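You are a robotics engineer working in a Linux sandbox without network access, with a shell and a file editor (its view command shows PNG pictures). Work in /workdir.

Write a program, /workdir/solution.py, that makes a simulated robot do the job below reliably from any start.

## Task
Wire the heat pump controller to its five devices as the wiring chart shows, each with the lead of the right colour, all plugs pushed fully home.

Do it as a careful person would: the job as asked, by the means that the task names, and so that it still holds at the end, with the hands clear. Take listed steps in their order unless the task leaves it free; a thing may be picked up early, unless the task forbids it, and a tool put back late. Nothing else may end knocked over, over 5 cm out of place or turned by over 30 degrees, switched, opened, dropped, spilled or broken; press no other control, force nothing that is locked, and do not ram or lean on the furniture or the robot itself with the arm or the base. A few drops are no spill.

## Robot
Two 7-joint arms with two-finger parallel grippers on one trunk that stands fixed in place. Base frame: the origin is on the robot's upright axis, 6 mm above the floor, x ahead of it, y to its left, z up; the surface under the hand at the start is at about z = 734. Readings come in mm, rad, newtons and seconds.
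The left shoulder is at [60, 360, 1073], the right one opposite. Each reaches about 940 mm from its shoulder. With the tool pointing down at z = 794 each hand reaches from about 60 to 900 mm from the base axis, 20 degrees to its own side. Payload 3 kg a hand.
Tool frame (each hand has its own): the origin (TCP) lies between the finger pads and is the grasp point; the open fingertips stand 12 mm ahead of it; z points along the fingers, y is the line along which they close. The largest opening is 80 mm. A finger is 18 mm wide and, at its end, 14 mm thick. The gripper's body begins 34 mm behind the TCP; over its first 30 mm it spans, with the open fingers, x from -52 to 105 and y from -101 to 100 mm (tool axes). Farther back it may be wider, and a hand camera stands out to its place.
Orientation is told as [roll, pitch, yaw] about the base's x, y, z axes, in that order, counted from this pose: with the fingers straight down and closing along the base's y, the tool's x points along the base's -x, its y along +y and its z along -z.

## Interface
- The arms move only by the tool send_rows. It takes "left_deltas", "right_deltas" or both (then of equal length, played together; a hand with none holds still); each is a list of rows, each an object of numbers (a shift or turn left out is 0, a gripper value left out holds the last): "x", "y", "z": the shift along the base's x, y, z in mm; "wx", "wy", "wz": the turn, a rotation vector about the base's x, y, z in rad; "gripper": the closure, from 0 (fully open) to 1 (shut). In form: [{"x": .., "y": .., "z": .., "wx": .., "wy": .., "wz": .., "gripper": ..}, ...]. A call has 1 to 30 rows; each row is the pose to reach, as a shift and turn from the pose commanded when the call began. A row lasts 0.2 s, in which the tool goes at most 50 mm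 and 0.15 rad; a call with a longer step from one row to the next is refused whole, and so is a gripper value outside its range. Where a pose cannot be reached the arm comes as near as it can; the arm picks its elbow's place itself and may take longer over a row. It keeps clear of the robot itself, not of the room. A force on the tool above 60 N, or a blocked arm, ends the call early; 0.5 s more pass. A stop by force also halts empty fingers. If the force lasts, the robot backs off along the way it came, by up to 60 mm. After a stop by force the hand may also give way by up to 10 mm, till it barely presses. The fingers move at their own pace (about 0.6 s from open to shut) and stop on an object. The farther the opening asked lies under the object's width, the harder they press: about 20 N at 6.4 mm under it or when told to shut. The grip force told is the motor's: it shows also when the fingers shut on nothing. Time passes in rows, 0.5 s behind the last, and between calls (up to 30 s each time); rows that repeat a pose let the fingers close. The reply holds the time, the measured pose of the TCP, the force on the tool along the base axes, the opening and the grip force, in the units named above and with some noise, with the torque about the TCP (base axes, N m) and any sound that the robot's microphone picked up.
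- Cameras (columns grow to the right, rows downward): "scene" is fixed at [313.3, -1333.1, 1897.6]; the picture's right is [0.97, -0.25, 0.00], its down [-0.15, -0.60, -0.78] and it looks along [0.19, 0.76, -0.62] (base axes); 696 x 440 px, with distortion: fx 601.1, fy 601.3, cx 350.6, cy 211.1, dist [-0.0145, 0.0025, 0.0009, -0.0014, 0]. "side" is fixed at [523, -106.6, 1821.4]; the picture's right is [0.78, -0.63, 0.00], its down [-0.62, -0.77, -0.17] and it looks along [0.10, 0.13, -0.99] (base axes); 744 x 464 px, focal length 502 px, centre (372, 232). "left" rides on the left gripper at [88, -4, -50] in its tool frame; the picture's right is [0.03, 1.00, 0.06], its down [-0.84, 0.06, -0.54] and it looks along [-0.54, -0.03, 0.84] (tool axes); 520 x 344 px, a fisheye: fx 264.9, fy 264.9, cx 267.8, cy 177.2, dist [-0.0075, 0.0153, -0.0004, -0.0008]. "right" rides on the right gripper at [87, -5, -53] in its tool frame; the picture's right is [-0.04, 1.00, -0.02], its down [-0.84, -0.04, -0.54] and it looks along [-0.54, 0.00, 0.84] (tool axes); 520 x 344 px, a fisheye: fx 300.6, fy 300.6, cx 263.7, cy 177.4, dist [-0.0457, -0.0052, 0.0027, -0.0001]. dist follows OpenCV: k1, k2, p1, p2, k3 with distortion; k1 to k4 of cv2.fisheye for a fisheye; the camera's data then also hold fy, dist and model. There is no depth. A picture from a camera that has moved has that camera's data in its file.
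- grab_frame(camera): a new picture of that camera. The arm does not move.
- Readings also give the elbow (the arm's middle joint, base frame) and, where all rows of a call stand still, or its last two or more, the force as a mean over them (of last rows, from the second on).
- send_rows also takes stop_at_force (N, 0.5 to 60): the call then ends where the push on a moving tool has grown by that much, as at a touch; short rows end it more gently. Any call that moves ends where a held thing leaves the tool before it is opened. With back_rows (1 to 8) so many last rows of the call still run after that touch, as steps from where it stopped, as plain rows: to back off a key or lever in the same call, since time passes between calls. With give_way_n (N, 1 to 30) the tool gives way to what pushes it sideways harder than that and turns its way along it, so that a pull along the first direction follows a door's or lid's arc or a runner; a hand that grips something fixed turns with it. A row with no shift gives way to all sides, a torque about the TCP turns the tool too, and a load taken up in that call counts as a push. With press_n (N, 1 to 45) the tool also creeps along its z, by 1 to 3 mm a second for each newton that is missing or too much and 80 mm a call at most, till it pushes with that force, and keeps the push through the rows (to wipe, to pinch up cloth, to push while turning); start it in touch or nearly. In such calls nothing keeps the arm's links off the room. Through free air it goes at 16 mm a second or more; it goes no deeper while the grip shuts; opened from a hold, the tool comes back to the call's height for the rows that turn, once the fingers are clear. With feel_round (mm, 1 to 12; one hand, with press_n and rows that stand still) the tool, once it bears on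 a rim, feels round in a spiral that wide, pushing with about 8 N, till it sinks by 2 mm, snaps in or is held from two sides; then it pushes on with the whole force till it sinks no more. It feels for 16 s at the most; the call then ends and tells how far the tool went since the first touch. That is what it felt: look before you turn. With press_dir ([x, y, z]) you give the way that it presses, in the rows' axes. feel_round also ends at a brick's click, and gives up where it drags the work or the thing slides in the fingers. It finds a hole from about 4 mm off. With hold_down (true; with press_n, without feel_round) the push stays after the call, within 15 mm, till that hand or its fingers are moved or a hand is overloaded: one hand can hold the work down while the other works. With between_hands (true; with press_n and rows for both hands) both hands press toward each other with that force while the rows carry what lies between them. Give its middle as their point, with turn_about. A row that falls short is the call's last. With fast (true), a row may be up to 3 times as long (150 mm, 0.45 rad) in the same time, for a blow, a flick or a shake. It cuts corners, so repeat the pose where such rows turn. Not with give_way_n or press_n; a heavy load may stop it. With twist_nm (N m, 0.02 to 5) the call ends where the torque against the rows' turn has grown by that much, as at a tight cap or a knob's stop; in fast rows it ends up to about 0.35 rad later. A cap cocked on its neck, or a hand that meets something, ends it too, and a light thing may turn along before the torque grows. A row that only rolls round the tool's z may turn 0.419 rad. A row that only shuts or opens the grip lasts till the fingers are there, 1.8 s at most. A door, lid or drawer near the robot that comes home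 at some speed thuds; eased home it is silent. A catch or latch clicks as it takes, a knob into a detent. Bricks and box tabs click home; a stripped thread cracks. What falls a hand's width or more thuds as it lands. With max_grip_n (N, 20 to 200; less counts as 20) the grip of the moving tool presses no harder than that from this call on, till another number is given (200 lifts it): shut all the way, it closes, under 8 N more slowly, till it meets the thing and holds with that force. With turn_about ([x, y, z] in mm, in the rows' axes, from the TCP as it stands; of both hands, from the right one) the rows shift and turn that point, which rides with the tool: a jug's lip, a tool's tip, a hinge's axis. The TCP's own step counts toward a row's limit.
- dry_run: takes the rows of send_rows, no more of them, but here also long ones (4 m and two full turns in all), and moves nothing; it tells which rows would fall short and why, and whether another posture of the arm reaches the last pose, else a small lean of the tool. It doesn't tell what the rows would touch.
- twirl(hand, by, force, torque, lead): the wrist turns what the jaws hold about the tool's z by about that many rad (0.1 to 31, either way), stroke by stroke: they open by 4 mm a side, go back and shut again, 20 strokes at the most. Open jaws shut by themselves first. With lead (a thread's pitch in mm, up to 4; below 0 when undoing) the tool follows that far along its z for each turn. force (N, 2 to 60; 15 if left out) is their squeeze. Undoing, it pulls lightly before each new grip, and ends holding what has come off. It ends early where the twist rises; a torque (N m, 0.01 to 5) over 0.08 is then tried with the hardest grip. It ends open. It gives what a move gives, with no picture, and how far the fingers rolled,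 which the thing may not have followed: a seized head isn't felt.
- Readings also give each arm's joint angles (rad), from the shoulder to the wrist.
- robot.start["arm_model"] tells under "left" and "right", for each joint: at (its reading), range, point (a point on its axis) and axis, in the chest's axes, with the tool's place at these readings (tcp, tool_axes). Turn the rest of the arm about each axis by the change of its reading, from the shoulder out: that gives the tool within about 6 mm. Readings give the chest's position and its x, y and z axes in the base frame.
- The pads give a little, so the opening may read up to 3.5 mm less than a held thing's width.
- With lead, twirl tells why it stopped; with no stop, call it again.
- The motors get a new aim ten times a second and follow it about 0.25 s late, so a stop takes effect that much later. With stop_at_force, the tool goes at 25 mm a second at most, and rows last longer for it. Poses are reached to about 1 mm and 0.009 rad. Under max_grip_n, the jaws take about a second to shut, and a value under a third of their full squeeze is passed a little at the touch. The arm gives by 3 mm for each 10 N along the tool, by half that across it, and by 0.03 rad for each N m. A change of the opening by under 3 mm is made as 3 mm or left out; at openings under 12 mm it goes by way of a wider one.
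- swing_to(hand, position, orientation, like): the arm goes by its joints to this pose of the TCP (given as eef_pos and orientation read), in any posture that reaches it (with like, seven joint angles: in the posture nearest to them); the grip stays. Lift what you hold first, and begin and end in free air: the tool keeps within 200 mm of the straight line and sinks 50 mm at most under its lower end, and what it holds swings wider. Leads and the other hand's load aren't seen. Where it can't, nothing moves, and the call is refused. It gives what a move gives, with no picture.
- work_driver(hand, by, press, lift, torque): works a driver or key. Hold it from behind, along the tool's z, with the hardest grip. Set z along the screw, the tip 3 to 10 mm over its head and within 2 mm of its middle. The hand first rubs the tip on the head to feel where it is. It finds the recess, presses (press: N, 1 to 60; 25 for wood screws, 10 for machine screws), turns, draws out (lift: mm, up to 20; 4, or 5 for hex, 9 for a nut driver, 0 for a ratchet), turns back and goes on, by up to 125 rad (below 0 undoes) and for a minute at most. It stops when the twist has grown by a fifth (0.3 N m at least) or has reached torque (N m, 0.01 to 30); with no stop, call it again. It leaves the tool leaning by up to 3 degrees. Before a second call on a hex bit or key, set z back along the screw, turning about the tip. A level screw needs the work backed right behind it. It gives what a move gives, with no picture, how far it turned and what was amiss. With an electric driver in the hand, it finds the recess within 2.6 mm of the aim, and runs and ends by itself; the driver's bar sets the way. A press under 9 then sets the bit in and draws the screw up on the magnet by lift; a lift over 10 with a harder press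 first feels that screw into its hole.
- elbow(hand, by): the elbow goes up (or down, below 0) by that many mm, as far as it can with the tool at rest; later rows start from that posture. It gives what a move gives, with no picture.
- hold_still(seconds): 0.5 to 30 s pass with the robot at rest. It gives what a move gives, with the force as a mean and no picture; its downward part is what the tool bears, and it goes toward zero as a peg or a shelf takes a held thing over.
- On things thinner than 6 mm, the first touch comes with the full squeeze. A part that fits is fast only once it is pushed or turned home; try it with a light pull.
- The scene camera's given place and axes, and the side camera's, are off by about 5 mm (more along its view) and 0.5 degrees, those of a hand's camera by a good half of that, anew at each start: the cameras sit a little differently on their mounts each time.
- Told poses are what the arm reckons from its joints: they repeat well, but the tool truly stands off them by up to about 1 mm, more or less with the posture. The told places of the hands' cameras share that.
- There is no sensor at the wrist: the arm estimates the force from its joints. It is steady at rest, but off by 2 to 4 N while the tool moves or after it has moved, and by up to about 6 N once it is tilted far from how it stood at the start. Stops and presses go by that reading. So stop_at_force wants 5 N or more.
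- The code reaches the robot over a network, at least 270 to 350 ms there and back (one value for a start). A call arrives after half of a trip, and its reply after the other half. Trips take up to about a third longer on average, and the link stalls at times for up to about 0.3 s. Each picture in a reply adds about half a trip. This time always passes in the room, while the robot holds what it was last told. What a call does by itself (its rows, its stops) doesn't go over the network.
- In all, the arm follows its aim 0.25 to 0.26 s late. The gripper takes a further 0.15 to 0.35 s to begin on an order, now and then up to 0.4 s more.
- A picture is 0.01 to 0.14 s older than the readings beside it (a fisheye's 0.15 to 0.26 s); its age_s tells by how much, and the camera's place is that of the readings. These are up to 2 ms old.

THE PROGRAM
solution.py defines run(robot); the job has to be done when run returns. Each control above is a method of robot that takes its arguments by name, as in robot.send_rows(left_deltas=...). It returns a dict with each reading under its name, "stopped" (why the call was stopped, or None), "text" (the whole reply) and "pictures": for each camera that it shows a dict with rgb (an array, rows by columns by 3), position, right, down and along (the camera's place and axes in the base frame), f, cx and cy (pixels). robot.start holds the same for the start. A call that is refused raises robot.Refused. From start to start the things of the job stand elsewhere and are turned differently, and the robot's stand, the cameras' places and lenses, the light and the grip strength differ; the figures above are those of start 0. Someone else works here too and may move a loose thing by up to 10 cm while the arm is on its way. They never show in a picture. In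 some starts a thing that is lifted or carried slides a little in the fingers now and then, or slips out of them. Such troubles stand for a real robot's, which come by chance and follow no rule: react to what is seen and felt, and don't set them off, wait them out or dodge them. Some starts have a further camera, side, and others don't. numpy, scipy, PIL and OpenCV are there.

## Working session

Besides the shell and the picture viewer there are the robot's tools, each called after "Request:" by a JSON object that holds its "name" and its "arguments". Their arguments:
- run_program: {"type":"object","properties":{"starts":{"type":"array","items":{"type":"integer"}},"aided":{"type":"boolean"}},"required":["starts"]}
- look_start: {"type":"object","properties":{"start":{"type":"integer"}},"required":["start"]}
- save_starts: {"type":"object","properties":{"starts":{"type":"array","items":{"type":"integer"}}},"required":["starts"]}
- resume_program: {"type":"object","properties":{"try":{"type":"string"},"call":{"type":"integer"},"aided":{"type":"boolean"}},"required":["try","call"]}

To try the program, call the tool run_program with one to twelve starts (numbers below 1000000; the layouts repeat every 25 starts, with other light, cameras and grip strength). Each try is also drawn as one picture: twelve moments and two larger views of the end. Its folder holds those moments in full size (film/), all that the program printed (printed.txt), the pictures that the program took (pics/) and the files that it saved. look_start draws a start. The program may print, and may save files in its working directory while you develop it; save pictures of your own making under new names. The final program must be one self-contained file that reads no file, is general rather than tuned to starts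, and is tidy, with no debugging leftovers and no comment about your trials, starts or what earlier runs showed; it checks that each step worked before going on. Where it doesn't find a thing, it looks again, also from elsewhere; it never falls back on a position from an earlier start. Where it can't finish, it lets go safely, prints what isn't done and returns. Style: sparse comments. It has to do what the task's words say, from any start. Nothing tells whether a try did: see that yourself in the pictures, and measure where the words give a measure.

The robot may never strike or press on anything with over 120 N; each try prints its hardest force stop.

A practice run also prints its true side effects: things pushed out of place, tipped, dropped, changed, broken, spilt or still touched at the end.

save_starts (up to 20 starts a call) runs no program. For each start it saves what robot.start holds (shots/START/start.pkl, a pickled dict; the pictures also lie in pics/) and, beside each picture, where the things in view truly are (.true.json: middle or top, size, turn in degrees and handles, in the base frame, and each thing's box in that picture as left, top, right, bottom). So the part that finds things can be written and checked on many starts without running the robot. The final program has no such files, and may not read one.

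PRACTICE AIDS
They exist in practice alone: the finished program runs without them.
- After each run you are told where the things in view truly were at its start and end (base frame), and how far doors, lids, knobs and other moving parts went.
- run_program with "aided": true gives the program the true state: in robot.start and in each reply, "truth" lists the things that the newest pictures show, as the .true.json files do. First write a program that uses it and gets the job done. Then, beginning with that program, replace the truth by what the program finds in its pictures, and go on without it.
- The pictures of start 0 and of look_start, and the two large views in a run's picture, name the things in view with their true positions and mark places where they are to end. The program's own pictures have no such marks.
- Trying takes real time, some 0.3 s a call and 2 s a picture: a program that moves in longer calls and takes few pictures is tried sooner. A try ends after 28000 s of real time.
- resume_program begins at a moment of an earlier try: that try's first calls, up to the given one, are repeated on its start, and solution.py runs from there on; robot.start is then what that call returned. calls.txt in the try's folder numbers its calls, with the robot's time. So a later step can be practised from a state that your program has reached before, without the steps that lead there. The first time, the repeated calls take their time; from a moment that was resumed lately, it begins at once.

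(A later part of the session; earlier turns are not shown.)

```bash
cd /workdir && cat src/g_job.py; cat tools/debug_tail.py tools/build.sh tools/brief.sh
```

```text
# ---------------------------------------------------------------- the job

CARRY_HEIGHT = 240.0
SEATING_FORCE = 50.0
CORD_PULL = 25.0
PIN_LENGTH = 9.2
MOST_STEPS = 40


class Unfinished(Exception):
    """The job cannot be taken any further."""


class Job:
    def __init__(self, robot):
        self.arms = Arms(robot)
        self.row = self.wiring = self.scene = None
        self.seated, self.pushes, self.setbacks = set(), collections.Counter(), []

    def view_pairs(self, place, pairs):
        """Pictures from mirrored poses; while one hand is near the middle, the other keeps outside."""
        views = []
        for inner, outer in pairs:
            for near, far in (HANDS, HANDS[::-1])[:1 if inner == outer else 2]:
                views += self.arms.look_from({near: place(SIDE[near], *inner), far: place(SIDE[far], *outer)})
        return views

    def before_row(self, sign, gap, side, height, yaw, lean):
        return pose(self.row.point(gap, sign * side, height), self.row.yaw + sign * yaw, lean)

    def find_row(self):
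        def in_room(sign, x, y, z, yaw, lean):
            return pose([x, sign * y, z], sign * yaw, lean)

        def gather(new):
            for view in new:
                view.rings = spot_rings(view)
            views.extend(new)
            return find_jacks(views)

        views = []
        for shift in (0, 35, -35):
            wide = (560 + shift, 330, 1020, 0, 0.4)
            jacks = gather(self.view_pairs(in_room, [
                (wide, wide), ((590, 70 + shift, 1030, 0, 0.75), (610, 360 + shift, 960 + shift, -0.5, 0.3))]))
            if len(jacks) < 8:
                continue
            self.row = Row(jacks)
            jacks = gather(self.view_pairs(self.before_row, [
                ((130, 50 + shift, 160, 0.7, 0.3), (130, 340 + shift, 160, -0.7, 0.3)),
                ((120, 130 + shift, 150, -0.9, 0.2), (120, 280 + shift, 130, 0, 0.45)),
                ((80, 100 + shift, 130, 0, 0.05), (70, 300 + shift, 170, 0, -0.15))]))
            if len(jacks) >= 10:
                mounts, jacks = calibrate(views, jacks)
                if len(jacks) == 10:
                    self.arms.mounts, self.row = mounts, Row(jacks)
                    return [view.remounted(mounts[view.hand]) for view in views]
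        raise Unfinished("the ten jacks were not found")

    def look_at_table(self):
        """Finds the leads; where a plug is missing, it looks from more places."""
        top, edge = (70, 230, 215, 0, -0.36), (235, 250, 200, 0, -0.1)
        usual = [(top, top), ((200, 100, 230, 0, 0.0), (135, 380, 220, 0, -0.15))]
        further = [(edge, edge), ((50, 50, 190, 0, -0.25), (130, 470, 200, -0.4, 0.0))]
        everything = len(self.row.jacks)
        before, views = len(self.scene.plugs) if self.scene else everything, []
        for pairs, enough in ((usual, everything), (further, before), (usual, 0)):
            views = views[-6:] + [classify(view, self.row) for view in self.view_pairs(self.before_row, pairs)]
            self.row.depth = self.row.depth or table_depth(views, self.row)
            self.scene = Scene(views, self.row, self.wiring)
            if len(self.scene.plugs) >= enough:
                break
        self.check_seats()

    def check_seats(self):
        """Keeps as seated what still looks so, and judges more strictly after a plug was heard to pop."""
        allowed = 1.4 if "pop" in self.arms.sounds else 2.8
        self.arms.sounds.clear()
        self.seated = {jack for jack, plug in self.scene.plugged.items()
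                       if jack in self.seated and self.shortfall(plug, jack) < allowed + self.pushes[jack]}

    def shortfall(self, plug, jack):
        return (self.row.jacks[jack] - plug.centre) @ self.row.normal - HOME_GAP * self.row.scale

    def above(self, start, height, gap=-np.inf):
        """The pose brought to a height over the table, and at least so far from the faces."""
        back = max(gap - self.row.gap(start[:3]), 0)
        return shifted(start, (self.row.table + height - start[2]) * UP - back * self.row.normal)

    def height(self, hand):
        return self.arms.aim[hand][2] - self.row.table

    def still_there(self, step):
        view = classify(self.arms.look(step.grip.hand), self.row)
        if step.grip.length:
            path = self.scene.path(step.plug)
            stretch = path[np.linalg.norm(path - step.grip.point, axis=1) < 25]
            layer = view.layers[COLOURS.index(step.plug.colour)] + 1 - view.layers[SHOWN]
            return view.sample(stretch[None], cv2.dilate(layer, np.ones((5, 5)))).mean() > 0.45
        centres = step.plug.centre + np.array(list(itertools.product((-2, -1, 0, 1, 2), (-2, -1, 0, 1, 2), (0,))))
        scores = plug_scores([view], self.row, step.plug.colour, centres, np.tile(step.plug.axis, (len(centres), 1)))
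        note('  pre-grasp score', scores.max().round(2), centres[scores.argmax()] - step.plug.centre)
        return scores.max() > 0.45 * step.plug.score

    def pick(self, step):
        arms, grip, hand = self.arms, step.grip, step.grip.hand
        idle = HANDS[1 - HANDS.index(hand)]
        beside, height = shifted(grip.pose, grip.entry), grip.pose[2] - self.row.table
        way_in = [within_reach(hand, self.above(beside, 170, 115)), self.above(beside, max(height + 40, 115))]
        if not arms.move_together({hand: way_in, idle: [rest_pose(idle)]}, opening=grip.opening, rest=2):
            return False
        arms.straighten(idle)
        if not self.still_there(step) or not arms.move(hand, self.above(beside, height + 30), step=13):
            return False
        across = [beside, beside] + 2 * [shifted(grip.pose, grip.entry[2] * UP)] if grip.entry.any() else []
        if not arms.move(hand, *across, grip.pose, step=5, rest=0, stop_at_force=18, touching=True):
            note('  touched early', arms.aim[hand][2] - grip.pose[2], arms.force(hand))
            if arms.aim[hand][2] > grip.pose[2] + 5:
                return False
        note('  down', arms.measured(hand) - grip.pose, arms.force(hand), arms.opening(hand))
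        arms.move(hand, opening=0, rest=2, touching=True)
        note('  gripped', arms.opening(hand))
        if grip.length:
            return 0.5 < arms.opening(hand) < 11
        return abs(arms.opening(hand) - 13.3 * self.row.scale) < 2.2

    def way_across(self, step, goal, height):
        """The way up and across to above a goal, as near to the height as the lead's length allows."""
        lowest, way = max(step.grip.pose[2] - self.row.table + 30, 75), []
        for corner in (self.arms.aim[step.grip.hand], goal):
            corner, top = self.above(corner, 0, 70 if height > 150 else 115), height
            for mate in self.scene.plugged.values():
                if mate.colour == step.plug.colour:
                    span = np.linalg.norm((corner[:3] - mate.centre + 30 * mate.axis)[:2])
                    top = min(top, 45 + np.sqrt(max((CORD_LENGTH - 70 - step.grip.length) ** 2 - span ** 2, 0)))
            way.append(within_reach(step.grip.hand, self.above(corner, max(top, lowest), 115 * (top < 110))))
        return [self.above(self.arms.aim[step.grip.hand], max(lowest, self.height(step.grip.hand)))] + way

    def carry(self, step, goal, height):
        """Carries high, to keep the cord off the other leads; slowly where it may be held back, and low if it is."""
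        hand, plug = step.grip.hand, step.plug
        if np.linalg.norm(self.row.jacks - plug.centre - 20 * plug.axis, axis=1).min() < 10:
            self.arms.move(hand, shifted(self.arms.aim[hand], -15 * self.row.normal), step=5)
        crossed = any(len(places) for end in self.scene.plugs if end.colour == plug.colour
                      for places in self.scene.overpasses(end).values())
        care = {"stop_at_force": CORD_PULL} if crossed or step.grip.cost > 1.5 else {}
        return any(self.arms.move(hand, *self.way_across(step, goal, top), step=22, rest=0, **care) for top in (height, 80))

    def let_go(self, hand, opening):
        arms = self.arms
        arms.move(hand, opening=max(opening, arms.opening(hand) + 6), rest=2, touching=True)
        start = arms.aim[hand]
        arms.move(hand, self.above(shifted(start, arms.measured(hand)[:3] - start[:3]), self.height(hand) + 8),
                  self.above(start, max(self.height(hand) + 20, 110), self.row.gap(start[:3]) + 8),
                  self.above(start, max(self.height(hand), 190), 115), step=35)

    def put_back(self, hand):
        """Lowers what the hand still holds onto the middle of the table."""
        arms, row = self.arms, self.row
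        if arms.opening(hand) > 1 and self.height(hand) > 32:
            start = arms.aim[hand]
            spot = shifted(start, (row.gap(start[:3]) - row.depth / 2) * row.normal)
            arms.move(hand, self.above(spot, max(self.height(hand), 75)), self.above(spot, 50), step=20)
            arms.move(hand, self.above(spot, 20), step=5, stop_at_force=18, touching=True)

    def lay_down(self, step):
        hand, length, target = step.grip.hand, step.grip.length, step.target
        ahead = step.grip.facing * length * direction(target[5])
        change = target - step.grip.pose
        height = min(max(length + 45, 50 + 0.5 * np.linalg.norm(change[:3]) + 70 * abs(change[5])), CARRY_HEIGHT)
        if not self.carry(step, shifted(target, 0.85 * ahead), height):
            return False
        way = [self.above(shifted(target, 0.8 * ahead), min(max(length + 10, 60), self.height(hand))),
               self.above(shifted(target, 0.25 * ahead), min(max(0.6 * length, 50), self.height(hand))), target]
        return self.arms.move(hand, *way, step=14)

    def haul_in(self, step):
        hand, start = step.grip.hand, self.arms.aim[step.grip.hand]
        root = step.plug.centre - 25 * step.plug.axis
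        radius = min(step.grip.length - 50, 220)
        outward = heading(start[:3] - root)
        way = [self.above(start, max(self.height(hand) + 20, 45))]
        for rise in (0.6, 1.2, np.pi / 2 + np.arcsin(min(45 / radius, 1)) * (step.grip.length < 280)):
            way.append(within_reach(hand, pose(root + radius * direction(outward, rise), start[5])))
        way.append(self.above(pose(root + radius * unit(way[-1][:3] + step.target[:3] - 2 * root), start[5]), 170, 90))
        return self.arms.move(hand, *way, self.above(step.target, 60), step.target, step=12, stop_at_force=CORD_PULL)

    def press_in(self, hand, home, heard, most):
        """Pushes on in short moves till the plug has snapped in and bears on its stop, or will go no farther."""
        arms, normal = self.arms, self.row.normal
        for _ in range(10):
            push, depth = -arms.force(hand) @ normal, (arms.measured(hand) - home)[:3] @ normal
            snapped = "snap" in arms.sounds[heard:]
            note('    at %.1f force %.1f' % (depth, push), arms.sounds[heard:])
            if push > (SEATING_FORCE if snapped else most) or depth > 6:
                break
            arms.move(hand, shifted(arms.aim[hand], min((SEATING_FORCE + 5 - push) / 6.5, 3) * normal), step=2, touching=True)
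            if snapped:
                break
        note('    at %.1f force %.1f' % ((arms.measured(hand) - home)[:3] @ normal, -arms.force(hand) @ normal), arms.sounds[heard:])
        return "snap" in arms.sounds[heard:]

    def regrip(self, hand, home):
        """Lets a plug that binds half way in straighten itself, and takes it again."""
        arms = self.arms
        depth = (arms.measured(hand) - home)[:3] @ self.row.normal
        arms.move(hand, shifted(home, (depth + 0.5) * self.row.normal), step=3, touching=True)
        for opening in (22, 0):
            arms.move(hand, opening=opening, rest=2, touching=True)

    def plug_in(self, step):
        arms, hand, row, grip = self.arms, step.grip.hand, self.row, step.grip
        seat = row.jacks[step.jack] - HOME_GAP * row.scale * row.normal
        level = pose(seat, row.yaw, -grip.pose[4] - step.plug.rise)
        expected = tool_axes(*level[3:]) @ ((grip.point - grip.pose[:3]) @ tool_axes(*grip.pose[3:]) * [1, 0, 1])
        skew = wrap(grip.pose[5] - heading(step.plug.axis))
        expected += ((step.plug.centre - grip.point) @ step.plug.axis + 0.5 + 9 * skew ** 2) * row.normal
        ready = shifted(level, -expected - 26 * row.normal)
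        if not self.carry(step, ready, CARRY_HEIGHT) or not arms.move(hand, self.above(ready, 95, 60), step=20, rest=0):
            return False
        doubts = sum(failed.plug.colour == step.plug.colour and failed.action == "plug_in" for failed in self.setbacks)
        for trust in (0.6, 1.0, 0.0):
            if not arms.move(hand, ready, step=10, rest=2) or arms.opening(hand) < 10:
                return False
            guess = Plug(step.plug.colour, arms.measured(hand)[:3] + expected, row.normal)
            seen = held_plug(arms.look(hand), row, guess)
            note('inhand %.2f' % seen.score, (seen.centre - guess.centre) @ np.c_[row.normal, -row.right, UP], np.degrees(seen.axis[2]).round(1), arms.force(hand))
            if seen.score < 0.5 - 0.04 * doubts:
                return False
            share = trust * (seen.score > 0.6)
            home = shifted(level, -expected - share * (seen.centre - guess.centre))
            aimed = shifted(home, -share * 28 * seen.axis[2] * UP)
            heard = len(arms.sounds)
            arms.move(hand, shifted(aimed, -16 * row.normal), step=5)
            arms.move(hand, shifted(aimed, -6 * row.normal), shifted(home, -3.5 * row.normal), step=2.5, touching=True)
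            entered = (arms.measured(hand) - home)[:3] @ row.normal + PIN_LENGTH
            if -arms.force(hand) @ row.normal > 7 and entered < 2.2 and "snap" not in arms.sounds[heard:]:
                note('    missed', entered, arms.force(hand))
                arms.move(hand, shifted(aimed, (entered - PIN_LENGTH - 2) * row.normal), step=4)
                arms.feel_for_hole(hand, row.normal)
            latched = self.press_in(hand, home, heard, 36)
            depth = (arms.measured(hand) - home)[:3] @ row.normal
            if not latched and 3.5 - PIN_LENGTH < depth < 6:
                note('    regrip')
                self.regrip(hand, home)
                latched = self.press_in(hand, home, heard, SEATING_FORCE)
            if latched:
                self.seated.add(step.jack)
                self.pushes[step.jack] = 0
                return True
            if (arms.measured(hand) - home)[:3] @ row.normal > 6:
                if -arms.force(hand) @ row.normal > 10:
                    return True
                break
        arms.move(hand, ready, step=10)
        return False

    def push_home(self, step):
        hand, row = step.grip.hand, self.row
        home = shifted(step.grip.pose, (self.shortfall(step.plug, step.jack) + 2.5) * row.normal)
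        self.pushes[step.jack] += 1
        latched = self.press_in(hand, home, len(self.arms.sounds), SEATING_FORCE)
        if latched or -self.arms.force(hand) @ row.normal > SEATING_FORCE - 8:
            self.seated.add(step.jack)
        return step.jack in self.seated

    def take(self, step):
        picked = self.pick(step)
        done = picked and getattr(self, step.action)(step)
        if picked and not done and step.action != "push_home":
            self.put_back(step.grip.hand)
        self.let_go(step.grip.hand, 20 if step.grip.length else 26)
        return done

    def wire_up(self):
        last = None
        self.look_at_table()
        for _ in range(MOST_STEPS):
            unseated = set(self.scene.plugged) - self.seated
            step = Planner(self.row, self.wiring, self.scene, self.setbacks).next_step(unseated, last)
            note('scene', self, self.scene, step)
            if step is None:
                break
            last = step if self.take(step) else None
            note('  done' if last else '  FAILED')
            if last is None or step.jack is None:
                self.setbacks.append(step)
            else:
                self.setbacks = [earlier for earlier in self.setbacks if earlier.plug.colour != step.plug.colour]
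            self.look_at_table()

    def work(self):
        views = self.find_row()
        self.wiring = read_chart(views, self.row)
        self.wire_up()


def run(robot):
    job = Job(robot)
    try:
        job.work()
    except Unfinished as reason:
        print("Not done:", reason)
    job.arms.move_together({hand: [rest_pose(hand)] for hand in HANDS})


import pickle as _pickle, sys as _sys, traceback as _tb, time as _time
class _Spy:
    def __init__(s,robot):
        s._r=robot; s.start=robot.start; s.Refused=robot.Refused; s.n=0; s.f=open('log.pkl','wb'); s.truth={}
        _pickle.dump(('start',{},robot.start),s.f)
    def __getattr__(s,name):
        def call(**kw):
            r=getattr(s._r,name)(**kw); s.n+=1
            q=dict(r)
            q['pictures']={c:{**p,'rgb':cv2.imencode('.png',np.asarray(p['rgb'],np.uint8))[1]} for c,p in r.get('pictures',{}).items()}
            _pickle.dump((name,kw,q),s.f); s.f.flush()
            odd=[l[:110] for l in r['text'].split('\n') if l.startswith(('heard','stopped')) or 'out of reach' in l or 'went since' in l]
            if odd and name!='dry_run': print('      [%d]'%s.n,odd)
            return r
        return call
_run=run
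_scenes=[]
def note(*a):
    if a[0]=='scene':
        _,job,sc,st=a; row=job.row; P=lambda p:(p.colour,p.centre,p.axis,p.score)
        _scenes.append(dict(n=_spy.n,jacks=row.jacks,depth=row.depth,mounts=job.arms.mounts,wiring=job.wiring,cords=sc.cords,loose=[P(p) for p in sc.loose],plugged={j:P(p) for j,p in sc.plugged.items()},
            seated=set(job.seated),step=st and (P(st.plug),tuple(st.grip),st.jack,st.target,st.cost,st.action)))
        _pickle.dump(_scenes,open('scenes.pkl','wb'))
        a=['STEP',len(_scenes)-1,'t=%.0f'%job.arms.reply['time_s'],'in',len(sc.plugged),'loose',len(sc.loose)]
        if st: a+=[st.plug.colour,'at gap %.0f side %.0f h %.0f hd %.0f rise %.2f'%(row.gap(st.plug.centre),row.side(st.plug.centre),st.plug.centre[2]-row.table,np.degrees(heading(st.plug.axis)-row.yaw),st.plug.rise),
            st.grip.hand,st.action,st.jack if st.jack is not None else 'L%.0f'%st.grip.length,'cost %.1f/%.1f open %.0f%s lean %.2f'%(st.grip.cost,st.cost,st.grip.opening,'e%.0f'%np.linalg.norm(st.grip.entry) if st.grip.entry.any() else '',-st.grip.pose[4])]
    print('[%d %.0fs]'%(_spy.n,_time.process_time()),*a,flush=True)
def run(robot):
    global _spy
    np.set_printoptions(precision=2,suppress=True,linewidth=170)
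    keep=_sys.stdout; _sys.stdout=open('out.txt','w'); _spy=_Spy(robot)
    try: _run(_spy)
    except Exception: _tb.print_exc(file=_sys.stdout); print('CRASH',file=keep)
    finally: _sys.stdout.flush(); _sys.stdout=keep
#!/bin/bash
cd /workdir
if [ "$1" = final ]; then cat src/*.py | grep -v -E '^\s*note\(' > solution.py; else cat src/*.py $2 tools/debug_tail.py > solution.py; fi
python3 -m py_compile solution.py && wc -l solution.py
#!/bin/bash
# tools/brief.sh RUN [START...]: one line a step
cd /workdir; n=$(printf %03d $1); shift
for d in $(if [ $# = 0 ]; then ls -d runs/${n}_*; else for s in "$@"; do ls -d runs/${n}_start$s; done; fi); do echo "== $d"
python3 - $d <<'P'
import sys,re
cur=None;out=[]
for l in open(sys.argv[1]+'/out.txt'):
    l=l.rstrip()
    m=re.match(r'\[(\d+) \S+ STEP (\d+) t=\d+ in (\d+) loose (\d+)(?: (\w)\w+ at gap (\S+) side (\S+) h (\S+) hd (\S+) rise \S+ (\w)\w+ (\w+) (\S+) cost (\S+) open (\S+))?',l)
    if m:
        g=m.groups(); out.append('%s @%s %s+%s'%(g[1],g[0],g[2],g[3])+(' %s(%s,%s,%s,%s) %s %s %s c%s o%s'%(*g[4:9],g[9].upper(),g[10][:4],*g[11:]) if g[4] else ''))
    elif not out: 
        if 'chart' not in l and 'jackfit' not in l and 'options' not in l: print(l)
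    elif ' at ' in l and 'force' in l and 'stopped' not in l: m=re.search(r'at (\S+) force (\S+)',l); out[-1]+=' %s:%.0f%s'%(m[1],float(m[2]),'*' if l.endswith("'snap']") else '')
    elif 'gripped' in l: out[-1]+=' w'+l.split()[-1]
    elif re.search('FAILED|regrip|missed|touched early|thud|pop|out of reach|left the|Error|Not done|stopped',l): out[-1]+=' <'+re.search('FAILED|regrip|missed|touched early|thud|pop|out of reach|left the|.*Error.*|Not done.*|stopped',l)[0]+'>'
out=[re.sub(r'( -?[0-9.]+:-?[0-9]+[*]?)+( -?[0-9.]+:-?[0-9]+[*]?)',lambda m:' n%d'%m[0].count(':')+m[2],o) for o in out]
print('\n'.join(out))
P
done
```

```bash
cd /workdir && cat src/b_jacks.py src/c_chart.py
```

```text
# ---------------------------------------------------------------- jacks

RING_OUTER, RING_INNER = 9.2, 4.6
PORT_PITCH = 48.0
JACK_HEIGHT = 43.7


def face_axes(yaw):
    """Inward normal and rightward axis of an upright face."""
    return direction(yaw), direction(yaw - np.pi / 2)


def ring_score(patch):
    """How much each pixel of a 1 mm grid looks like the middle of a gold ring with a dark core."""
    p = np.log(patch.astype(np.float32) + 12)
    light = cv2.GaussianBlur((p[..., 0] + p[..., 1]) / 2, (0, 0), 0.7)
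    gold = light - cv2.GaussianBlur(p[..., 2], (0, 0), 0.7)
    inner, outer = [], []
    for a in np.arange(8) * np.pi / 4:
        on, off = ((round(r * np.sin(a)), round(r * np.cos(a))) for r in (7.0, 12.0))
        inner.append(np.roll(light, on, (0, 1)) - light)
        outer.append(np.roll(gold, on, (0, 1)) - np.roll(gold, off, (0, 1)))
    inner, outer = np.sort(inner, 0)[1], np.sort(outer, 0)[1]
    return np.sqrt(np.clip(inner / 0.5, 0, 1) * np.clip(outer / 0.25, 0, 1))


def fit_ring(view, point, yaw, reach=6):
    """The ring near a point, in one picture: its middle pixel, or None."""
    normal, right = face_axes(yaw)
    sight = unit(point - view.pos)
    if sight @ normal < 0.3:
        return None
    span = np.arange(-reach - 14.0, reach + 15.0)
    score = ring_score(view.sample(grid(point, right, UP, span, span)))[14:-14, 14:-14]
    score = cv2.GaussianBlur(score, (0, 0), 0.8)
    j, i = np.unravel_index(score.argmax(), score.shape)
    if score[j, i] < 0.2:
        return None
    middle = point + (i - reach) * right + (j - reach) * UP
    corners = view.project(grid(middle, right, UP, [-12, 12], [-12, 12])).reshape(-1, 2)
    low, high = np.floor(corners.min(0)).astype(int), np.ceil(corners.max(0)).astype(int) + 1
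    if low.min() < 0 or high[0] > view.width or high[1] > view.height:
        return None
    pixels = np.stack(np.meshgrid(np.arange(low[0] - 3, high[0] + 3), np.arange(low[1] - 3, high[1] + 3)), -1)
    flat = (view.on_plane(pixels, middle, normal) - middle) @ np.stack([right, UP], 1)
    used = np.linalg.norm(flat, axis=-1)[3:-3, 3:-3] < 12.0
    seen = view.rgb[low[1]:high[1], low[0]:high[0]][used].astype(float)
    soft = 0.3 * np.linalg.norm(middle - view.pos) / view.focal[0]
    if len(seen) < 60:
        return None

    def misfit(q):
        r = np.linalg.norm(flat - q[:2], axis=-1)
        discs = [cv2.GaussianBlur(np.tanh((size * q[2] - r) / (2 * soft)), (7, 7), 0.6)[3:-3, 3:-3][used]
                 for size in (RING_OUTER, RING_INNER, 0.55 * RING_INNER)]
        basis = np.stack(discs + [np.ones(len(seen))], 1)
        return (seen - basis @ np.linalg.lstsq(basis, seen, rcond=None)[0]).ravel()

    fit = least_squares(misfit, [0, 0, 1.0], bounds=([-3, -3, 0.7], [3, 3, 1.3]), x_scale=[1, 1, 0.1], max_nfev=15)
    quality = 1 - (fit.fun ** 2).sum() / ((seen - seen.mean(0)) ** 2).sum()
    if quality < 0.82 or abs(fit.x[2] - 1) > 0.2:
        return None
    return view.project(middle + fit.x[0] * right + fit.x[1] * UP)


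def spot_rings(view):
    """Rings in one picture, as points whose distance is only a guess from their size."""
    spots = []
    for depth in 90 * 1.2 ** np.arange(10):
        ys = np.arange(-1.0, 1.0, 1 / (200 + depth)) * (200 + depth)
        zs = np.arange(700.0, 880.0) - view.pos[2]
        points = grid(view.pos + [depth, 0, 0], direction(np.pi / 2), UP, ys, zs)
        score = cv2.GaussianBlur(ring_score(view.sample(points)), (0, 0), 1.2)
        peaks = (score > 0.3) & (score == cv2.dilate(score, np.ones((15, 15))))
        spots += [(score[j, i], points[j, i]) for j, i in np.argwhere(peaks)]
    found = []
    for _, point in sorted(spots, key=lambda spot: -spot[0])[:80]:
        if all(unit(point - view.pos) @ unit(other - view.pos) < np.cos(0.02) for other in found):
            pixel = fit_ring(view, point, 0.0, 2)
            if pixel is not None:
                found.append(view.on_plane(pixel, point, direction(0)))
    return found


def find_jacks(views):
    """Rings on which several pictures agree and that stand in one row, from left to right."""
    spots = [(k, view.pos, point) for k, view in enumerate(views) for point in view.rings]
    if len(spots) < 4:
        return np.zeros((0, 3))
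    owner, origins, guesses = map(np.array, zip(*spots))
    rays, ranges = unit(guesses - origins), np.linalg.norm(guesses - origins, axis=1)
    offers = []
    for pair in map(list, itertools.combinations(range(len(spots)), 2)):
        if rays[pair[0]] @ rays[pair[1]] < np.cos(0.25) and np.linalg.norm(np.subtract(*guesses[pair])) < 120:
            point = meet(origins[pair], rays[pair])
            miss = np.linalg.norm(np.cross(point - origins, rays), axis=1)
            agree = (miss < 8) & (abs(np.linalg.norm(point - origins, axis=1) / ranges - 1) < 0.25)
            offers.append((len(set(owner[agree])) - miss[agree].sum() / 16, agree))
    taken, points = np.zeros(len(spots), bool), []
    for _, agree in sorted(offers, key=lambda offer: -offer[0]):
        if len(set(owner[agree])) >= 2 and not (agree & taken).any():
            taken |= agree
            point = meet(origins[agree], rays[agree])
            if all(np.linalg.norm(point - other) > 25 for other in points):
                points.append(point)
    points, best = np.reshape(points, (-1, 3)), np.zeros((0, 3))
    for a, b in itertools.combinations(points, 2):
        line = points[np.linalg.norm(np.cross(points - a, unit(b - a)), axis=1) < 15]
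        best = line if len(line) > len(best) else best
    return best[np.argsort(-best[:, 1])]


def row_yaw(jacks):
    return -float(np.arctan(np.polyfit(jacks[:, 1], jacks[:, 0], 1)[0]))


def calibrate(views, jacks):
    """Adjusts the jacks and the mounts of both hand cameras until all pictures agree."""
    yaw = row_yaw(jacks)
    sights = []
    for view in views:
        pixels = {j: fit_ring(view, jack, yaw, 8) for j, jack in enumerate(jacks)}
        seen = [j for j in pixels if pixels[j] is not None]
        if seen:
            sights.append((view, seen, np.array([pixels[j] for j in seen])))

    def misfit(q):
        mounts, points = dict(zip(HANDS, q[:12].reshape(2, 6))), q[12:].reshape(-1, 3)
        parts = [(view.remounted(mounts[view.hand]).project(points[seen]) - pixels).ravel() / 0.4
                 for view, seen, pixels in sights]
        return np.concatenate(parts + [q[:12] / np.tile([3, 3, 3, 6, 6, 6], 2), (points - jacks).ravel() / 30])

    q = least_squares(misfit, np.r_[np.zeros(12), jacks.ravel()], loss="soft_l1").x
    counts = np.bincount([j for _, seen, _ in sights for j in seen], minlength=len(jacks))
    return dict(zip(HANDS, q[:12].reshape(2, 6))), q[12:].reshape(-1, 3)[counts >= 3]


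class Row:
    """The line of jacks: the controller's ports and the devices beside it."""

    def __init__(self, jacks):
        self.jacks = jacks
        self.yaw = row_yaw(jacks)
        self.normal, self.right = face_axes(self.yaw)
        spans = np.linalg.norm(jacks[4:] - jacks[:-4], axis=1)
        first = int(spans.argmin())
        self.ports = list(range(first, first + 5))
        self.devices = [j for j in range(len(jacks)) if j not in self.ports]
        self.scale = float(np.clip(spans[first] / 4 / PORT_PITCH, 0.9, 1.1))
        self.table = float(jacks[:, 2].mean() - JACK_HEIGHT * self.scale)
        self.depth = None

    @property
    def origin(self):
        return np.r_[self.jacks[self.ports[2], :2], self.table]

    def point(self, gap, side, height):
        """A point so far in front of the faces, to the left of the middle port and above the table."""
        return self.origin - gap * self.normal - side * self.right + height * UP

    def gap(self, points):
        return (self.origin - points) @ self.normal

    def side(self, points):
        return (self.origin - points) @ self.right

    def blocks(self):
        """The controller, the devices and what may stand beside them, as (side, half width, height, gap)."""
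        blocks = [(0.0, 132, 92, 1), (700, 300, 250, -15), (-700, 300, 250, -15)]
        for middle in self.side(self.jacks[self.devices]):
            blocks += [(middle, 32, 78, 1), (middle, 38, 140, -28)]
        return np.array(blocks) * [1, self.scale, self.scale, 1]

    def corners(self):
        return np.array([self.point(front, middle + sign * half, top - below)
                         for middle, half, top, front in self.blocks() for sign in (1, -1) for below in (0, 25)])

    def clearance(self, points):
        """How far the points are from the blocks; below 0 inside them."""
        gap, side, height = self.gap(points), self.side(points), points[..., 2] - self.table
        return np.min([np.maximum(np.maximum(gap - front, abs(side - middle) - half), height - top)
                       for middle, half, top, front in self.blocks()], 0)


# ---------------------------------------------------------------- chart

INK_HUES = {"red": 0, "yellow": 48, "green": 135, "blue": 220}


def label_pictures(views, row, middle, half_width, half_height):
    """A label on a face, seen straight on at 2 px a mm, from the pictures that show it largest."""
    xs, ys = (np.arange(-size, size, 0.5) * row.scale for size in (half_width, half_height))
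    points, patches = grid(middle, row.right, -UP, xs, ys), []
    for view in views:
        corners = view.project(points[[0, 0, -1, -1], [0, -1, -1, 0]]).astype(np.float32)
        if (corners > 0).all() and (corners < [view.width, 0.66 * view.height]).all():
            patches.append((cv2.contourArea(corners), view.sample(points).astype(np.float32).max(-1)))
    return [patch for _, patch in sorted(patches, key=lambda patch: -patch[0])[:3]]


def lettering(strip):
    """The white letters of a dark box, as dark letters with a narrow margin."""
    grey = strip.mean(-1)
    ground, ink = np.percentile(grey, [20, 97])
    rows, columns = np.nonzero(grey > (ground + ink) / 2 - 1e-3)
    letters = grey[rows.min():rows.max() + 1, columns.min():columns.max() + 1]
    return -np.pad(letters, len(letters) // 8, constant_values=ground)


def likeness(letters, patches):
    scores = [0.0, 0.0]
    for patch in patches:
        best = 0.0
        for height, stretch in itertools.product(range(14, len(patch) - 3), (0.97, 1.03)):
            width = round(height * stretch * letters.shape[1] / letters.shape[0])
            if max(width, height) > 0.35 * patch.shape[1] and width < patch.shape[1]:
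                template = cv2.resize(letters, (width, height), interpolation=cv2.INTER_AREA)
                best = max(best, cv2.matchTemplate(patch, template, cv2.TM_CCOEFF_NORMED).max())
        scores.append(best)
    return np.mean(sorted(scores)[-2:])


def line_colour(strip):
    profile = np.median(strip, 1) / np.percentile(strip, 85, axis=(0, 1))
    ink = profile[np.argmax(np.ptp(profile, axis=1))]
    if np.ptp(ink) < 0.12:
        return "white"
    hue = cv2.cvtColor(np.float32([[ink]]), cv2.COLOR_RGB2HSV)[0, 0, 0]
    return min(INK_HUES, key=lambda name: abs(wrap(np.radians(hue - INK_HUES[name]))))


def chart_lines(view, row):
    """Each line of the chart in one picture: its digit, the colour of its lead and its device name."""
    tops, digit, line, name = 6 + 35 * np.arange(5), (8, 45), (45, 226), (226, 352)
    layout = np.ones((178, 359), np.float32)
    for top, (left, right) in itertools.product(tops, (digit, name)):
        layout[top:top + 29, left:right] = 0
        layout[top + 5:top + 24, left + 11:right - 11] = 0.4
    xs, ys = np.arange(-330, 330, 0.5), np.arange(-180, 180, 0.5)
    rgb = view.sample(grid(row.point(-150, 0, 200), row.right, -direction(row.yaw, 1.14), xs, ys)).astype(np.float32)
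    grey = cv2.blur(rgb.mean(-1), (3, 3))[::2, ::2].copy()
    matches = []
    for size in 1.03 ** np.arange(-8, 9):
        _, score, _, corner = cv2.minMaxLoc(cv2.matchTemplate(
            grey, cv2.resize(layout, None, fx=size, fy=size), cv2.TM_CCOEFF_NORMED))
        matches.append((score, size, corner))
    _, size, (x, y) = max(matches)
    try:
        score, warp = cv2.findTransformECC(layout, grey, np.float32([[size, 0, x], [0, size, y], [0, 0, 1]]),
                                           cv2.MOTION_HOMOGRAPHY, (3, 60, 1e-5), None, 7)
    except cv2.error:
        return []
    if score < 0.5:
        return []
    double = np.diag([2.0, 2.0, 1.0])
    flat = cv2.warpPerspective(rgb, double @ np.linalg.inv(double @ warp), (2 * 359, 2 * 178))

    def cell(top, span):
        return flat[2 * top + 6:2 * top + 53, 2 * span[0] + 7:2 * span[1] - 7]

    return [(lettering(cell(top, digit)), line_colour(cell(top, line)), lettering(cell(top, name))) for top in tops]


def read_chart(views, row):
    """The port and the device's jack for each colour, or None where the chart cannot be read."""
    labels = ([label_pictures(views, row, row.jacks[j] + 27 * row.scale * UP, 13, 13) for j in row.ports],
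              [label_pictures(views, row, row.jacks[j] + 21.5 * row.scale * UP, 28, 10) for j in row.devices])
    readings = []
    for view in sorted(views, key=lambda view: -view.axes[2, 2])[:2]:
        lines = chart_lines(view, row)
        if len({colour for _, colour, _ in lines}) == 5:
            digits, colours, names = zip(*lines)
            tables = [np.array([[likeness(letters, label) for label in shown] for letters in written])
                      for written, shown in zip((digits, names), labels)]
            ports, devices = (linear_sum_assignment(-table)[1] for table in tables)
            score = min(tables[0][range(5), ports].mean(), tables[1][range(5), devices].mean())
            note('chart', colours, ports, devices, tables[0][range(5), ports], tables[1][range(5), devices], np.sort(tables[1])[:, -2])
            readings.append((score, {colour: (row.ports[port], row.devices[device])
                                     for colour, port, device in zip(colours, ports, devices)}))
    score, wiring = max(readings, key=lambda reading: reading[0], default=(0, None))
    return wiring if score > 0.62 else None
```

```bash
cd /workdir && cat src/d_leads.py
```

```text
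# ---------------------------------------------------------------- leads

COLOURS = ("red", "green", "blue", "yellow", "white")
TINTS = {"red": (1, -1, 0), "green": (-1, 1, 0), "blue": (-1, 0, 1), "yellow": (0.5, 0.5, -1), "white": (0.3, 0.3, 0.4)}
DARK, BARE, ANY_LEAD, SHOWN = range(5, 9)


def ramp(value, low, high):
    return np.clip((value - low) / (high - low), 0, 1)


def beside_hand(view):
    """The pixels that the gripper does not hide."""
    mask = np.zeros((view.height, view.width), np.uint8)
    mask[1:-1, 1:-1] = 1
    half = view.opening / 2
    for sign in (1, -1):
        for ys, zs in (((half - 1, half + 16), (-8, 13)), ((half - 1, half + 30), (-34, -4))):
            corners = np.array(list(itertools.product((-11, 11), sign * np.array(ys), zs))) @ view.tool.T + view.tcp
            cv2.fillConvexPoly(mask, cv2.convexHull(np.int32(view.project(corners))), 0)
    rim = view.project(np.array([[22, y, -32] for y in range(-100, 101, 20)]) @ view.tool.T + view.tcp)
    cv2.fillPoly(mask, [np.int32(np.r_[rim, rim[[-1, 0]] + [0, view.height]])], 0)
    return mask * (cv2.erode(cv2.blur(view.rgb.max(-1), (9, 9)), np.ones((15, 15))) > 5)


def classify(view, row):
    """Gives the view layers, 0 to 1, for each colour of lead, for black and for bare table."""
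    shown = beside_hand(view)
    spots = grid(row.origin, row.right, -row.normal, np.arange(-500, 500, 8), np.arange(20, 250, 8))
    on_table = view.sample(spots)[view.sample(spots, shown) > 0]
    table = np.median(on_table if len(on_table) > 40 else view.rgb[shown > 0], 0)
    r, g, b = np.log((cv2.GaussianBlur(np.float32(view.rgb), (0, 0), 0.6) + 8) / np.float32(table + 8)).transpose(2, 0, 1)
    warm, cold = r - g, b - g
    leads = [ramp(warm + 0.35 * cold, 0.42, 0.85),
             ramp(np.minimum(-warm, -cold), 0.07, 0.35),
             ramp(cold - 0.3 * warm, 0.14, 0.42),
             ramp(-cold, 0.35, 0.8) * ramp(warm, 0, 0.15) * ramp(-cold - warm, -0.1, 0.1) * ramp(r, -0.2, 0.1),
             ramp(r, 0.25, 0.55) * ramp(b, -0.12, 0.08) * ramp(warm, 0.04, 0.12) * ramp(warm, 0.65, 0.5)]
    bare = ramp(np.hypot(warm, cold), 0.2, 0.08) * ramp(g, 0.55, 0.3)
    dark = ramp(np.maximum(np.maximum(r - 0.3, g), b), -0.3, -0.75) * (1 - np.max(leads, 0)) * (1 - 0.6 * bare)
    view.layers = np.float32(np.stack(leads + [dark, bare, np.max(leads, 0), shown]) * shown)
    return view


def trace_colour(views, row, colour):
    """Points along the middle of everything thin that has this colour, and how thick it is there."""
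    layer = COLOURS.index(colour)
    heights = np.arange(-29.0, 135.0, 1.5)
    votes = []
    for view in views:
        hit = cv2.dilate(0.7 * view.layers[layer] + 0.3 * view.layers[ANY_LEAD], np.ones((3, 3)))
        votes.append((cv2.GaussianBlur(hit, (0, 0), 1.6) - 0.3) * view.layers[SHOWN])
    cloud = [np.zeros((0, 4))]
    for view in views:
        depth = cv2.distanceTransform(np.uint8(view.layers[layer] > 0.4), cv2.DIST_L2, 5)
        smooth = cv2.GaussianBlur(depth, (0, 0), 1.0)
        crests = sum((smooth > np.roll(smooth, (j, i), (0, 1))) & (smooth >= np.roll(smooth, (-j, -i), (0, 1)))
                     for j, i in ((0, 1), (1, 0), (1, 1), (1, -1)))
        pixels = np.argwhere((crests >= 2) & (depth > 0))[:, ::-1]
        pixels = pixels[view.rays(pixels)[:, 2] < -0.45]
        if not len(pixels):
            continue
        rays = view.rays(pixels)
        ranges = (row.table + heights - view.pos[2]) / rays[:, 2:]
        points = view.pos + ranges[..., None] * rays[:, None]
        support = sum(other.sample(points, vote) for other, vote in zip(views, votes) if other is not view)
        support *= (heights > 0) | (row.gap(points) > row.depth)
        best = np.arange(len(rays)), np.argmax(support - 0.002 * abs(heights), axis=1)
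        radii = (depth[pixels[:, 1], pixels[:, 0]] - 0.5) * ranges[best] / view.focal[0]
        kept = (support[best] > 0.5) & (radii < 16) & (row.clearance(points[best]) > 2) & (row.gap(points[best]) > -60)
        cloud.append(np.c_[points[best], radii][kept])
    cloud = np.concatenate(cloud)
    cloud = cloud[cKDTree(cloud[:, :3]).query_ball_point(cloud[:, :3], 4.0, return_length=True) >= 5]
    cloud = cloud[supported(cloud[:, :3], row)]
    return cloud[:, :3], cloud[:, 3]


def supported(points, row):
    """Which points belong to a long strand that rests on the table or hangs from a jack."""
    pairs = cKDTree(points).query_pairs(12.0, output_type="ndarray")
    count, strands = connected_components(coo_matrix((np.ones(len(pairs)), pairs.T), (len(points),) * 2), False)
    borne = (abs(points[:, 2] - row.table - 7) < 9) | (cKDTree(row.jacks - 50 * row.normal).query(points)[0] < 12)
    real = [k for k in range(count)
            if borne[strands == k].any() and np.linalg.norm(np.ptp(points[strands == k], axis=0)) > 40]
    return borne | (cKDTree(points[np.isin(strands, real)]).query(points)[0] < 30)


def thinned(points, spacing):
    """One mean point for each occupied cell."""
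    cell = np.unique(np.floor(points / spacing), axis=0, return_inverse=True)[1].ravel()
    return np.stack([np.bincount(cell, column) for column in points.T], 1) / np.bincount(cell)[:, None]


class Plug:
    """A plug: the middle of its coloured body, and the way that its pin points."""

    def __init__(self, colour, centre, axis, score=1.0):
        self.colour, self.centre, self.axis, self.score = colour, centre, axis, score
        self.rise = float(np.arcsin(axis[2])) if abs(axis[2]) > 0.1 else 0.0

    def spine(self, start=-18.0, end=27.0):
        return self.centre + np.linspace(start, end, 10)[:, None] * self.axis

    def distance(self, points):
        offset = points - self.centre
        return np.linalg.norm(offset - np.clip(offset @ self.axis, -18, 27)[..., None] * self.axis, axis=-1)


def plug_marks():
    """Spots on and round a plug (along, across, toward the eye) and what colour, black and table count there."""
    marks = [(s, u, np.sqrt(49 - u * u), 1.0, -0.3, -0.3) for s in (-8, 0, 8.5) for u in (-5.5, 0, 5.5)]
    marks += [(s, 0, r, -1.0, 2.0, -0.5) for s, r in ((-13, 4), (-15, 3.6), (-17, 3.3))]
    marks += [(s, 0, 2, 0.7, 0, -0.3) for s in (-23, -27)]
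    marks += [(s, u, np.sqrt(59 - u * u), -0.6, 0, -0.6) for s in (13.5, 18) for u in (-5.5, 0, 5.5)]
    marks += [(s, 0, 1.7, 0, 0, -0.6) for s in (23, 27)]
    marks += [(s, sign * u, 0, -0.35, -0.15, 0.15) for sign in (1, -1)
              for s, u in ((-25, 6), (-17, 7), (-6, 9.5), (6, 9.5), (16, 10.5), (26, 6))]
    return np.array(marks)


PLUG_MARKS = plug_marks()


def plug_scores(views, row, colour, centres, axes):
    """How well the pictures show a plug in each of these places; about 1 at best."""
    spots, weights = PLUG_MARKS[:, :3, None] * row.scale, PLUG_MARKS[:, 3:].copy()
    if colour == "white":
        weights[PLUG_MARKS[:, 0] > 11, 0] *= 0.2
    total, count = 0.0, 0.1 * len(views)
    for view in views:
        sight = view.pos - centres
        across = np.cross(axes, unit(sight))
        clarity = (across ** 2).sum(-1) * np.minimum(300 / np.linalg.norm(sight, axis=-1), 1.5) ** 2
        across = unit(across)
        points = centres[:, None] + sum(spots[:, k] * way[:, None]
                                        for k, way in enumerate((axes, across, np.cross(across, axes))))
        seen = view.sample(points, np.dstack(view.layers[[COLOURS.index(colour), DARK, BARE, SHOWN]]))
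        total = total + clarity * (seen[..., :3] * weights).sum((1, 2))
        count = count + clarity * seen[..., 3].mean(1)
    return total / count / 14


def search(rate, guess, spreads):
    """The parameters round a guess that are rated best, and their rating."""
    random = np.random.default_rng(0)
    mean, scatter = np.asarray(guess, float), np.diag(spreads) ** 2
    for _ in range(9):
        trials = random.multivariate_normal(mean, scatter, 160, method="cholesky")
        ratings = rate(trials)
        best = trials[np.argsort(-ratings)[:20]]
        scatter = 0.2 * scatter + 0.8 * (best - mean).T @ (best - mean) / len(best)
        mean = best.mean(0)
    return mean, float(ratings.max())


def refine_plug(views, row, plug):
    def rate(q):
        q[:, 2] = np.maximum(q[:, 2], row.table + 5.5 + 12 * abs(np.sin(q[:, 4])))
        return plug_scores(views, row, plug.colour, q[:, :3], direction(q[:, 3], q[:, 4]).T) - 0.1 * abs(q[:, 4])

    q, rating = search(rate, np.r_[plug.centre, heading(plug.axis), np.arcsin(plug.axis[2])], [3, 3, 3, 0.2, 0.15])
    return Plug(plug.colour, q[:3], direction(*q[3:]), rating + 0.1 * abs(q[4]))


def held_plug(view, row, guess):
    """The plug between the pads, from the outline of its coloured body."""
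    tint = np.log(np.float32(view.rgb) + 10) @ np.float32(TINTS[guess.colour])
    rims = [(-9.6, 7.0, angle, 1) for angle in np.linspace(-np.pi - 0.2, 0.2, 16) if abs(np.cos(angle)) > 0.4]
    rims += [(10.25, 7.0, angle, 1) for angle in np.linspace(0, np.pi, 14)]
    rims += [(-10.25, 4.5, angle, -1) for angle in np.linspace(-0.2, np.pi + 0.2, 12)]
    along, radius, angle, outward = np.array(rims).T[..., None]

    def places(q):
        return guess.centre + q[..., :3] @ [row.normal, row.right, UP], direction(row.yaw + 0 * q[..., 3], q[..., 3]).T

    def rate(q):
        centres, axes = (part[:, None] for part in places(q))
        radial = np.cos(angle) * row.right + np.sin(angle) * np.cross(row.right, axes)
        edges = 0.0
        for width in (0.5, 1.2):
            on, off = (view.sample(centres + row.scale * (along * axes + (radius + step) * radial), tint)
                       for step in (-width * outward, width * outward))
            edges = edges + np.tanh((on - off) / 0.5).mean(1) / 2
        return edges - 0.01 * ((q / [5, 1, 3, 0.12]) ** 2).sum(1)

    q, rating = search(rate, search(rate, np.zeros(4), [5, 0.7, 2.5, 0.08])[0], [2, 0.3, 0.7, 0.05])
    return Plug(guess.colour, *places(q), rating)


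def find_plugs(views, row, colour, thick_points, known):
    """The plugs of one lead besides the known ones."""
    if not len(thick_points) or len(known) >= 2:
        return []
    seeds = thinned(thick_points, 4.0)[:300]
    seeds = np.concatenate([seeds + shift for shift in ([0, 0, 0], [5, 0, 0], [-5, 0, 0], [0, 5, 0], [0, -5, 0])])
    ways = np.array([direction(yaw, rise) for rise, count in ((0, 24), (0.5, 12), (-0.5, 12), (-1.0, 8))
                     for yaw in np.arange(count) * 2 * np.pi / count])
    guesses = []
    for part in np.array_split(thinned(seeds, 3.5), 4):
        if len(part):
            scores = plug_scores(views, row, colour, np.repeat(part, len(ways), 0), np.tile(ways, (len(part), 1)))
            guesses += [Plug(colour, seed, ways[line.argmax()], line.max())
                        for seed, line in zip(part, scores.reshape(len(part), -1))]

    def apart(plug, others, room):
        return all(np.linalg.norm(plug.centre - other.centre) > room for other in others)

    tried, fitted, plugs = list(known), [], list(known)
    for guess in sorted(guesses, key=lambda plug: -plug.score):
        if guess.score > 0.15 and len(fitted) < 6 and apart(guess, tried + fitted, 8):
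            tried.append(guess)
            fitted.append(refine_plug(views, row, guess))
    for plug in sorted(fitted, key=lambda plug: -plug.score):
        if plug.score > 0.42 and apart(plug, plugs, 11.5):
            plugs.append(plug)
    return plugs[len(known):2]


def follow_cord(plug, cord):
    """Points 6 mm apart along the cord, from the plug on."""
    path, way, blind = [plug.centre - 20 * plug.axis], -plug.axis, 0
    while len(path) < 66 and blind < 5:
        offset = cord - path[-1]
        ahead, aside = offset @ way, np.linalg.norm(np.cross(offset, way), axis=1)
        near = (ahead > 4) & (ahead < 15) & (aside < 2.5 + 0.55 * ahead)
        blind = 0 if near.any() else blind + 1
        if near.any():
            way = unit(np.exp(-(aside[near] / ahead[near] / 0.5) ** 2) @ offset[near])
        path.append(path[-1] + 6 * way)
    return np.array(path[:len(path) - blind])


def table_depth(views, row):
    """How far the table reaches in front of the faces."""
    gaps = np.arange(400.0, 150.0, -2)
    spots = grid(row.origin, -row.normal, row.right, gaps, np.arange(-400, 400, 8))
    bare, shown = (sum(view.sample(spots, view.layers[layer]) for view in views).sum(0) for layer in (BARE, SHOWN))
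    return float(gaps[np.argmax(bare > 0.7 * shown + 10)])


def plug_at_jack(views, row, colour, jack):
    """The best fit of a plug that stands straight in this jack."""
    centres = row.jacks[jack] - np.arange(15.0, 32.0, 0.2)[:, None] * row.normal
    scores = plug_scores(views, row, colour, centres, np.tile(row.normal, (len(centres), 1)))
    return Plug(colour, centres[ndimage.gaussian_filter1d(scores, 4).argmax()], row.normal, float(scores.max()))


class Scene:
    """The leads as a set of pictures shows them."""

    def __init__(self, views, row, wiring):
        self.plugged, self.loose, self.cords = {}, [], {}
        for colour, jacks in wiring.items():
            fits = {jack: plug_at_jack(views, row, colour, jack) for jack in jacks}
            plugged = {jack: plug for jack, plug in fits.items() if plug.score > 0.22}
            points, radii = trace_colour(views, row, colour)
            self.plugged.update(plugged)
            self.loose += find_plugs(views, row, colour, points[radii > 4.2], list(plugged.values()))
            self.cords[colour] = thinned(points, 3.0)
            note('jackfit', colour, [(round(p.score, 2), round(float(row.gap(p.centre)), 1)) for p in fits.values()])
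        for plug in self.plugs:
            for colour, spine in ((plug.colour, plug.spine()), ("white", plug.spine(12))):
                self.cords[colour] = self.cords[colour][cKDTree(spine).query(self.cords[colour])[0] > 10.5]

    @property
    def plugs(self):
        return self.loose + list(self.plugged.values())

    @functools.lru_cache(16)
    def path(self, plug):
        return follow_cord(plug, self.cords[plug.colour])

    @functools.lru_cache(16)
    def overpasses(self, plug):
        """For each other lead, at what distances behind this plug it lies across the plug's half of the lead."""
        line = np.r_[plug.centre - np.arange(-28, 20, 6)[:, None] * plug.axis, self.path(plug)[:36]]
        lengths, places = 6.0 * np.arange(len(line)) - 28, {}
        for colour, cord in self.cords.items():
            apart = np.linalg.norm(line[:, None, :2] - cord[:, :2], axis=-1)
            higher = ((cord[:, 2] - line[:, 2:]) * (apart < 10)).sum(1) > 0
            over = higher & (apart.min(1, initial=99) < 4.5) & (colour != plug.colour)
            places[colour] = lengths[over & ~np.r_[over[1:], False] & ~np.r_[over[2:], False, False]]
        return places
```

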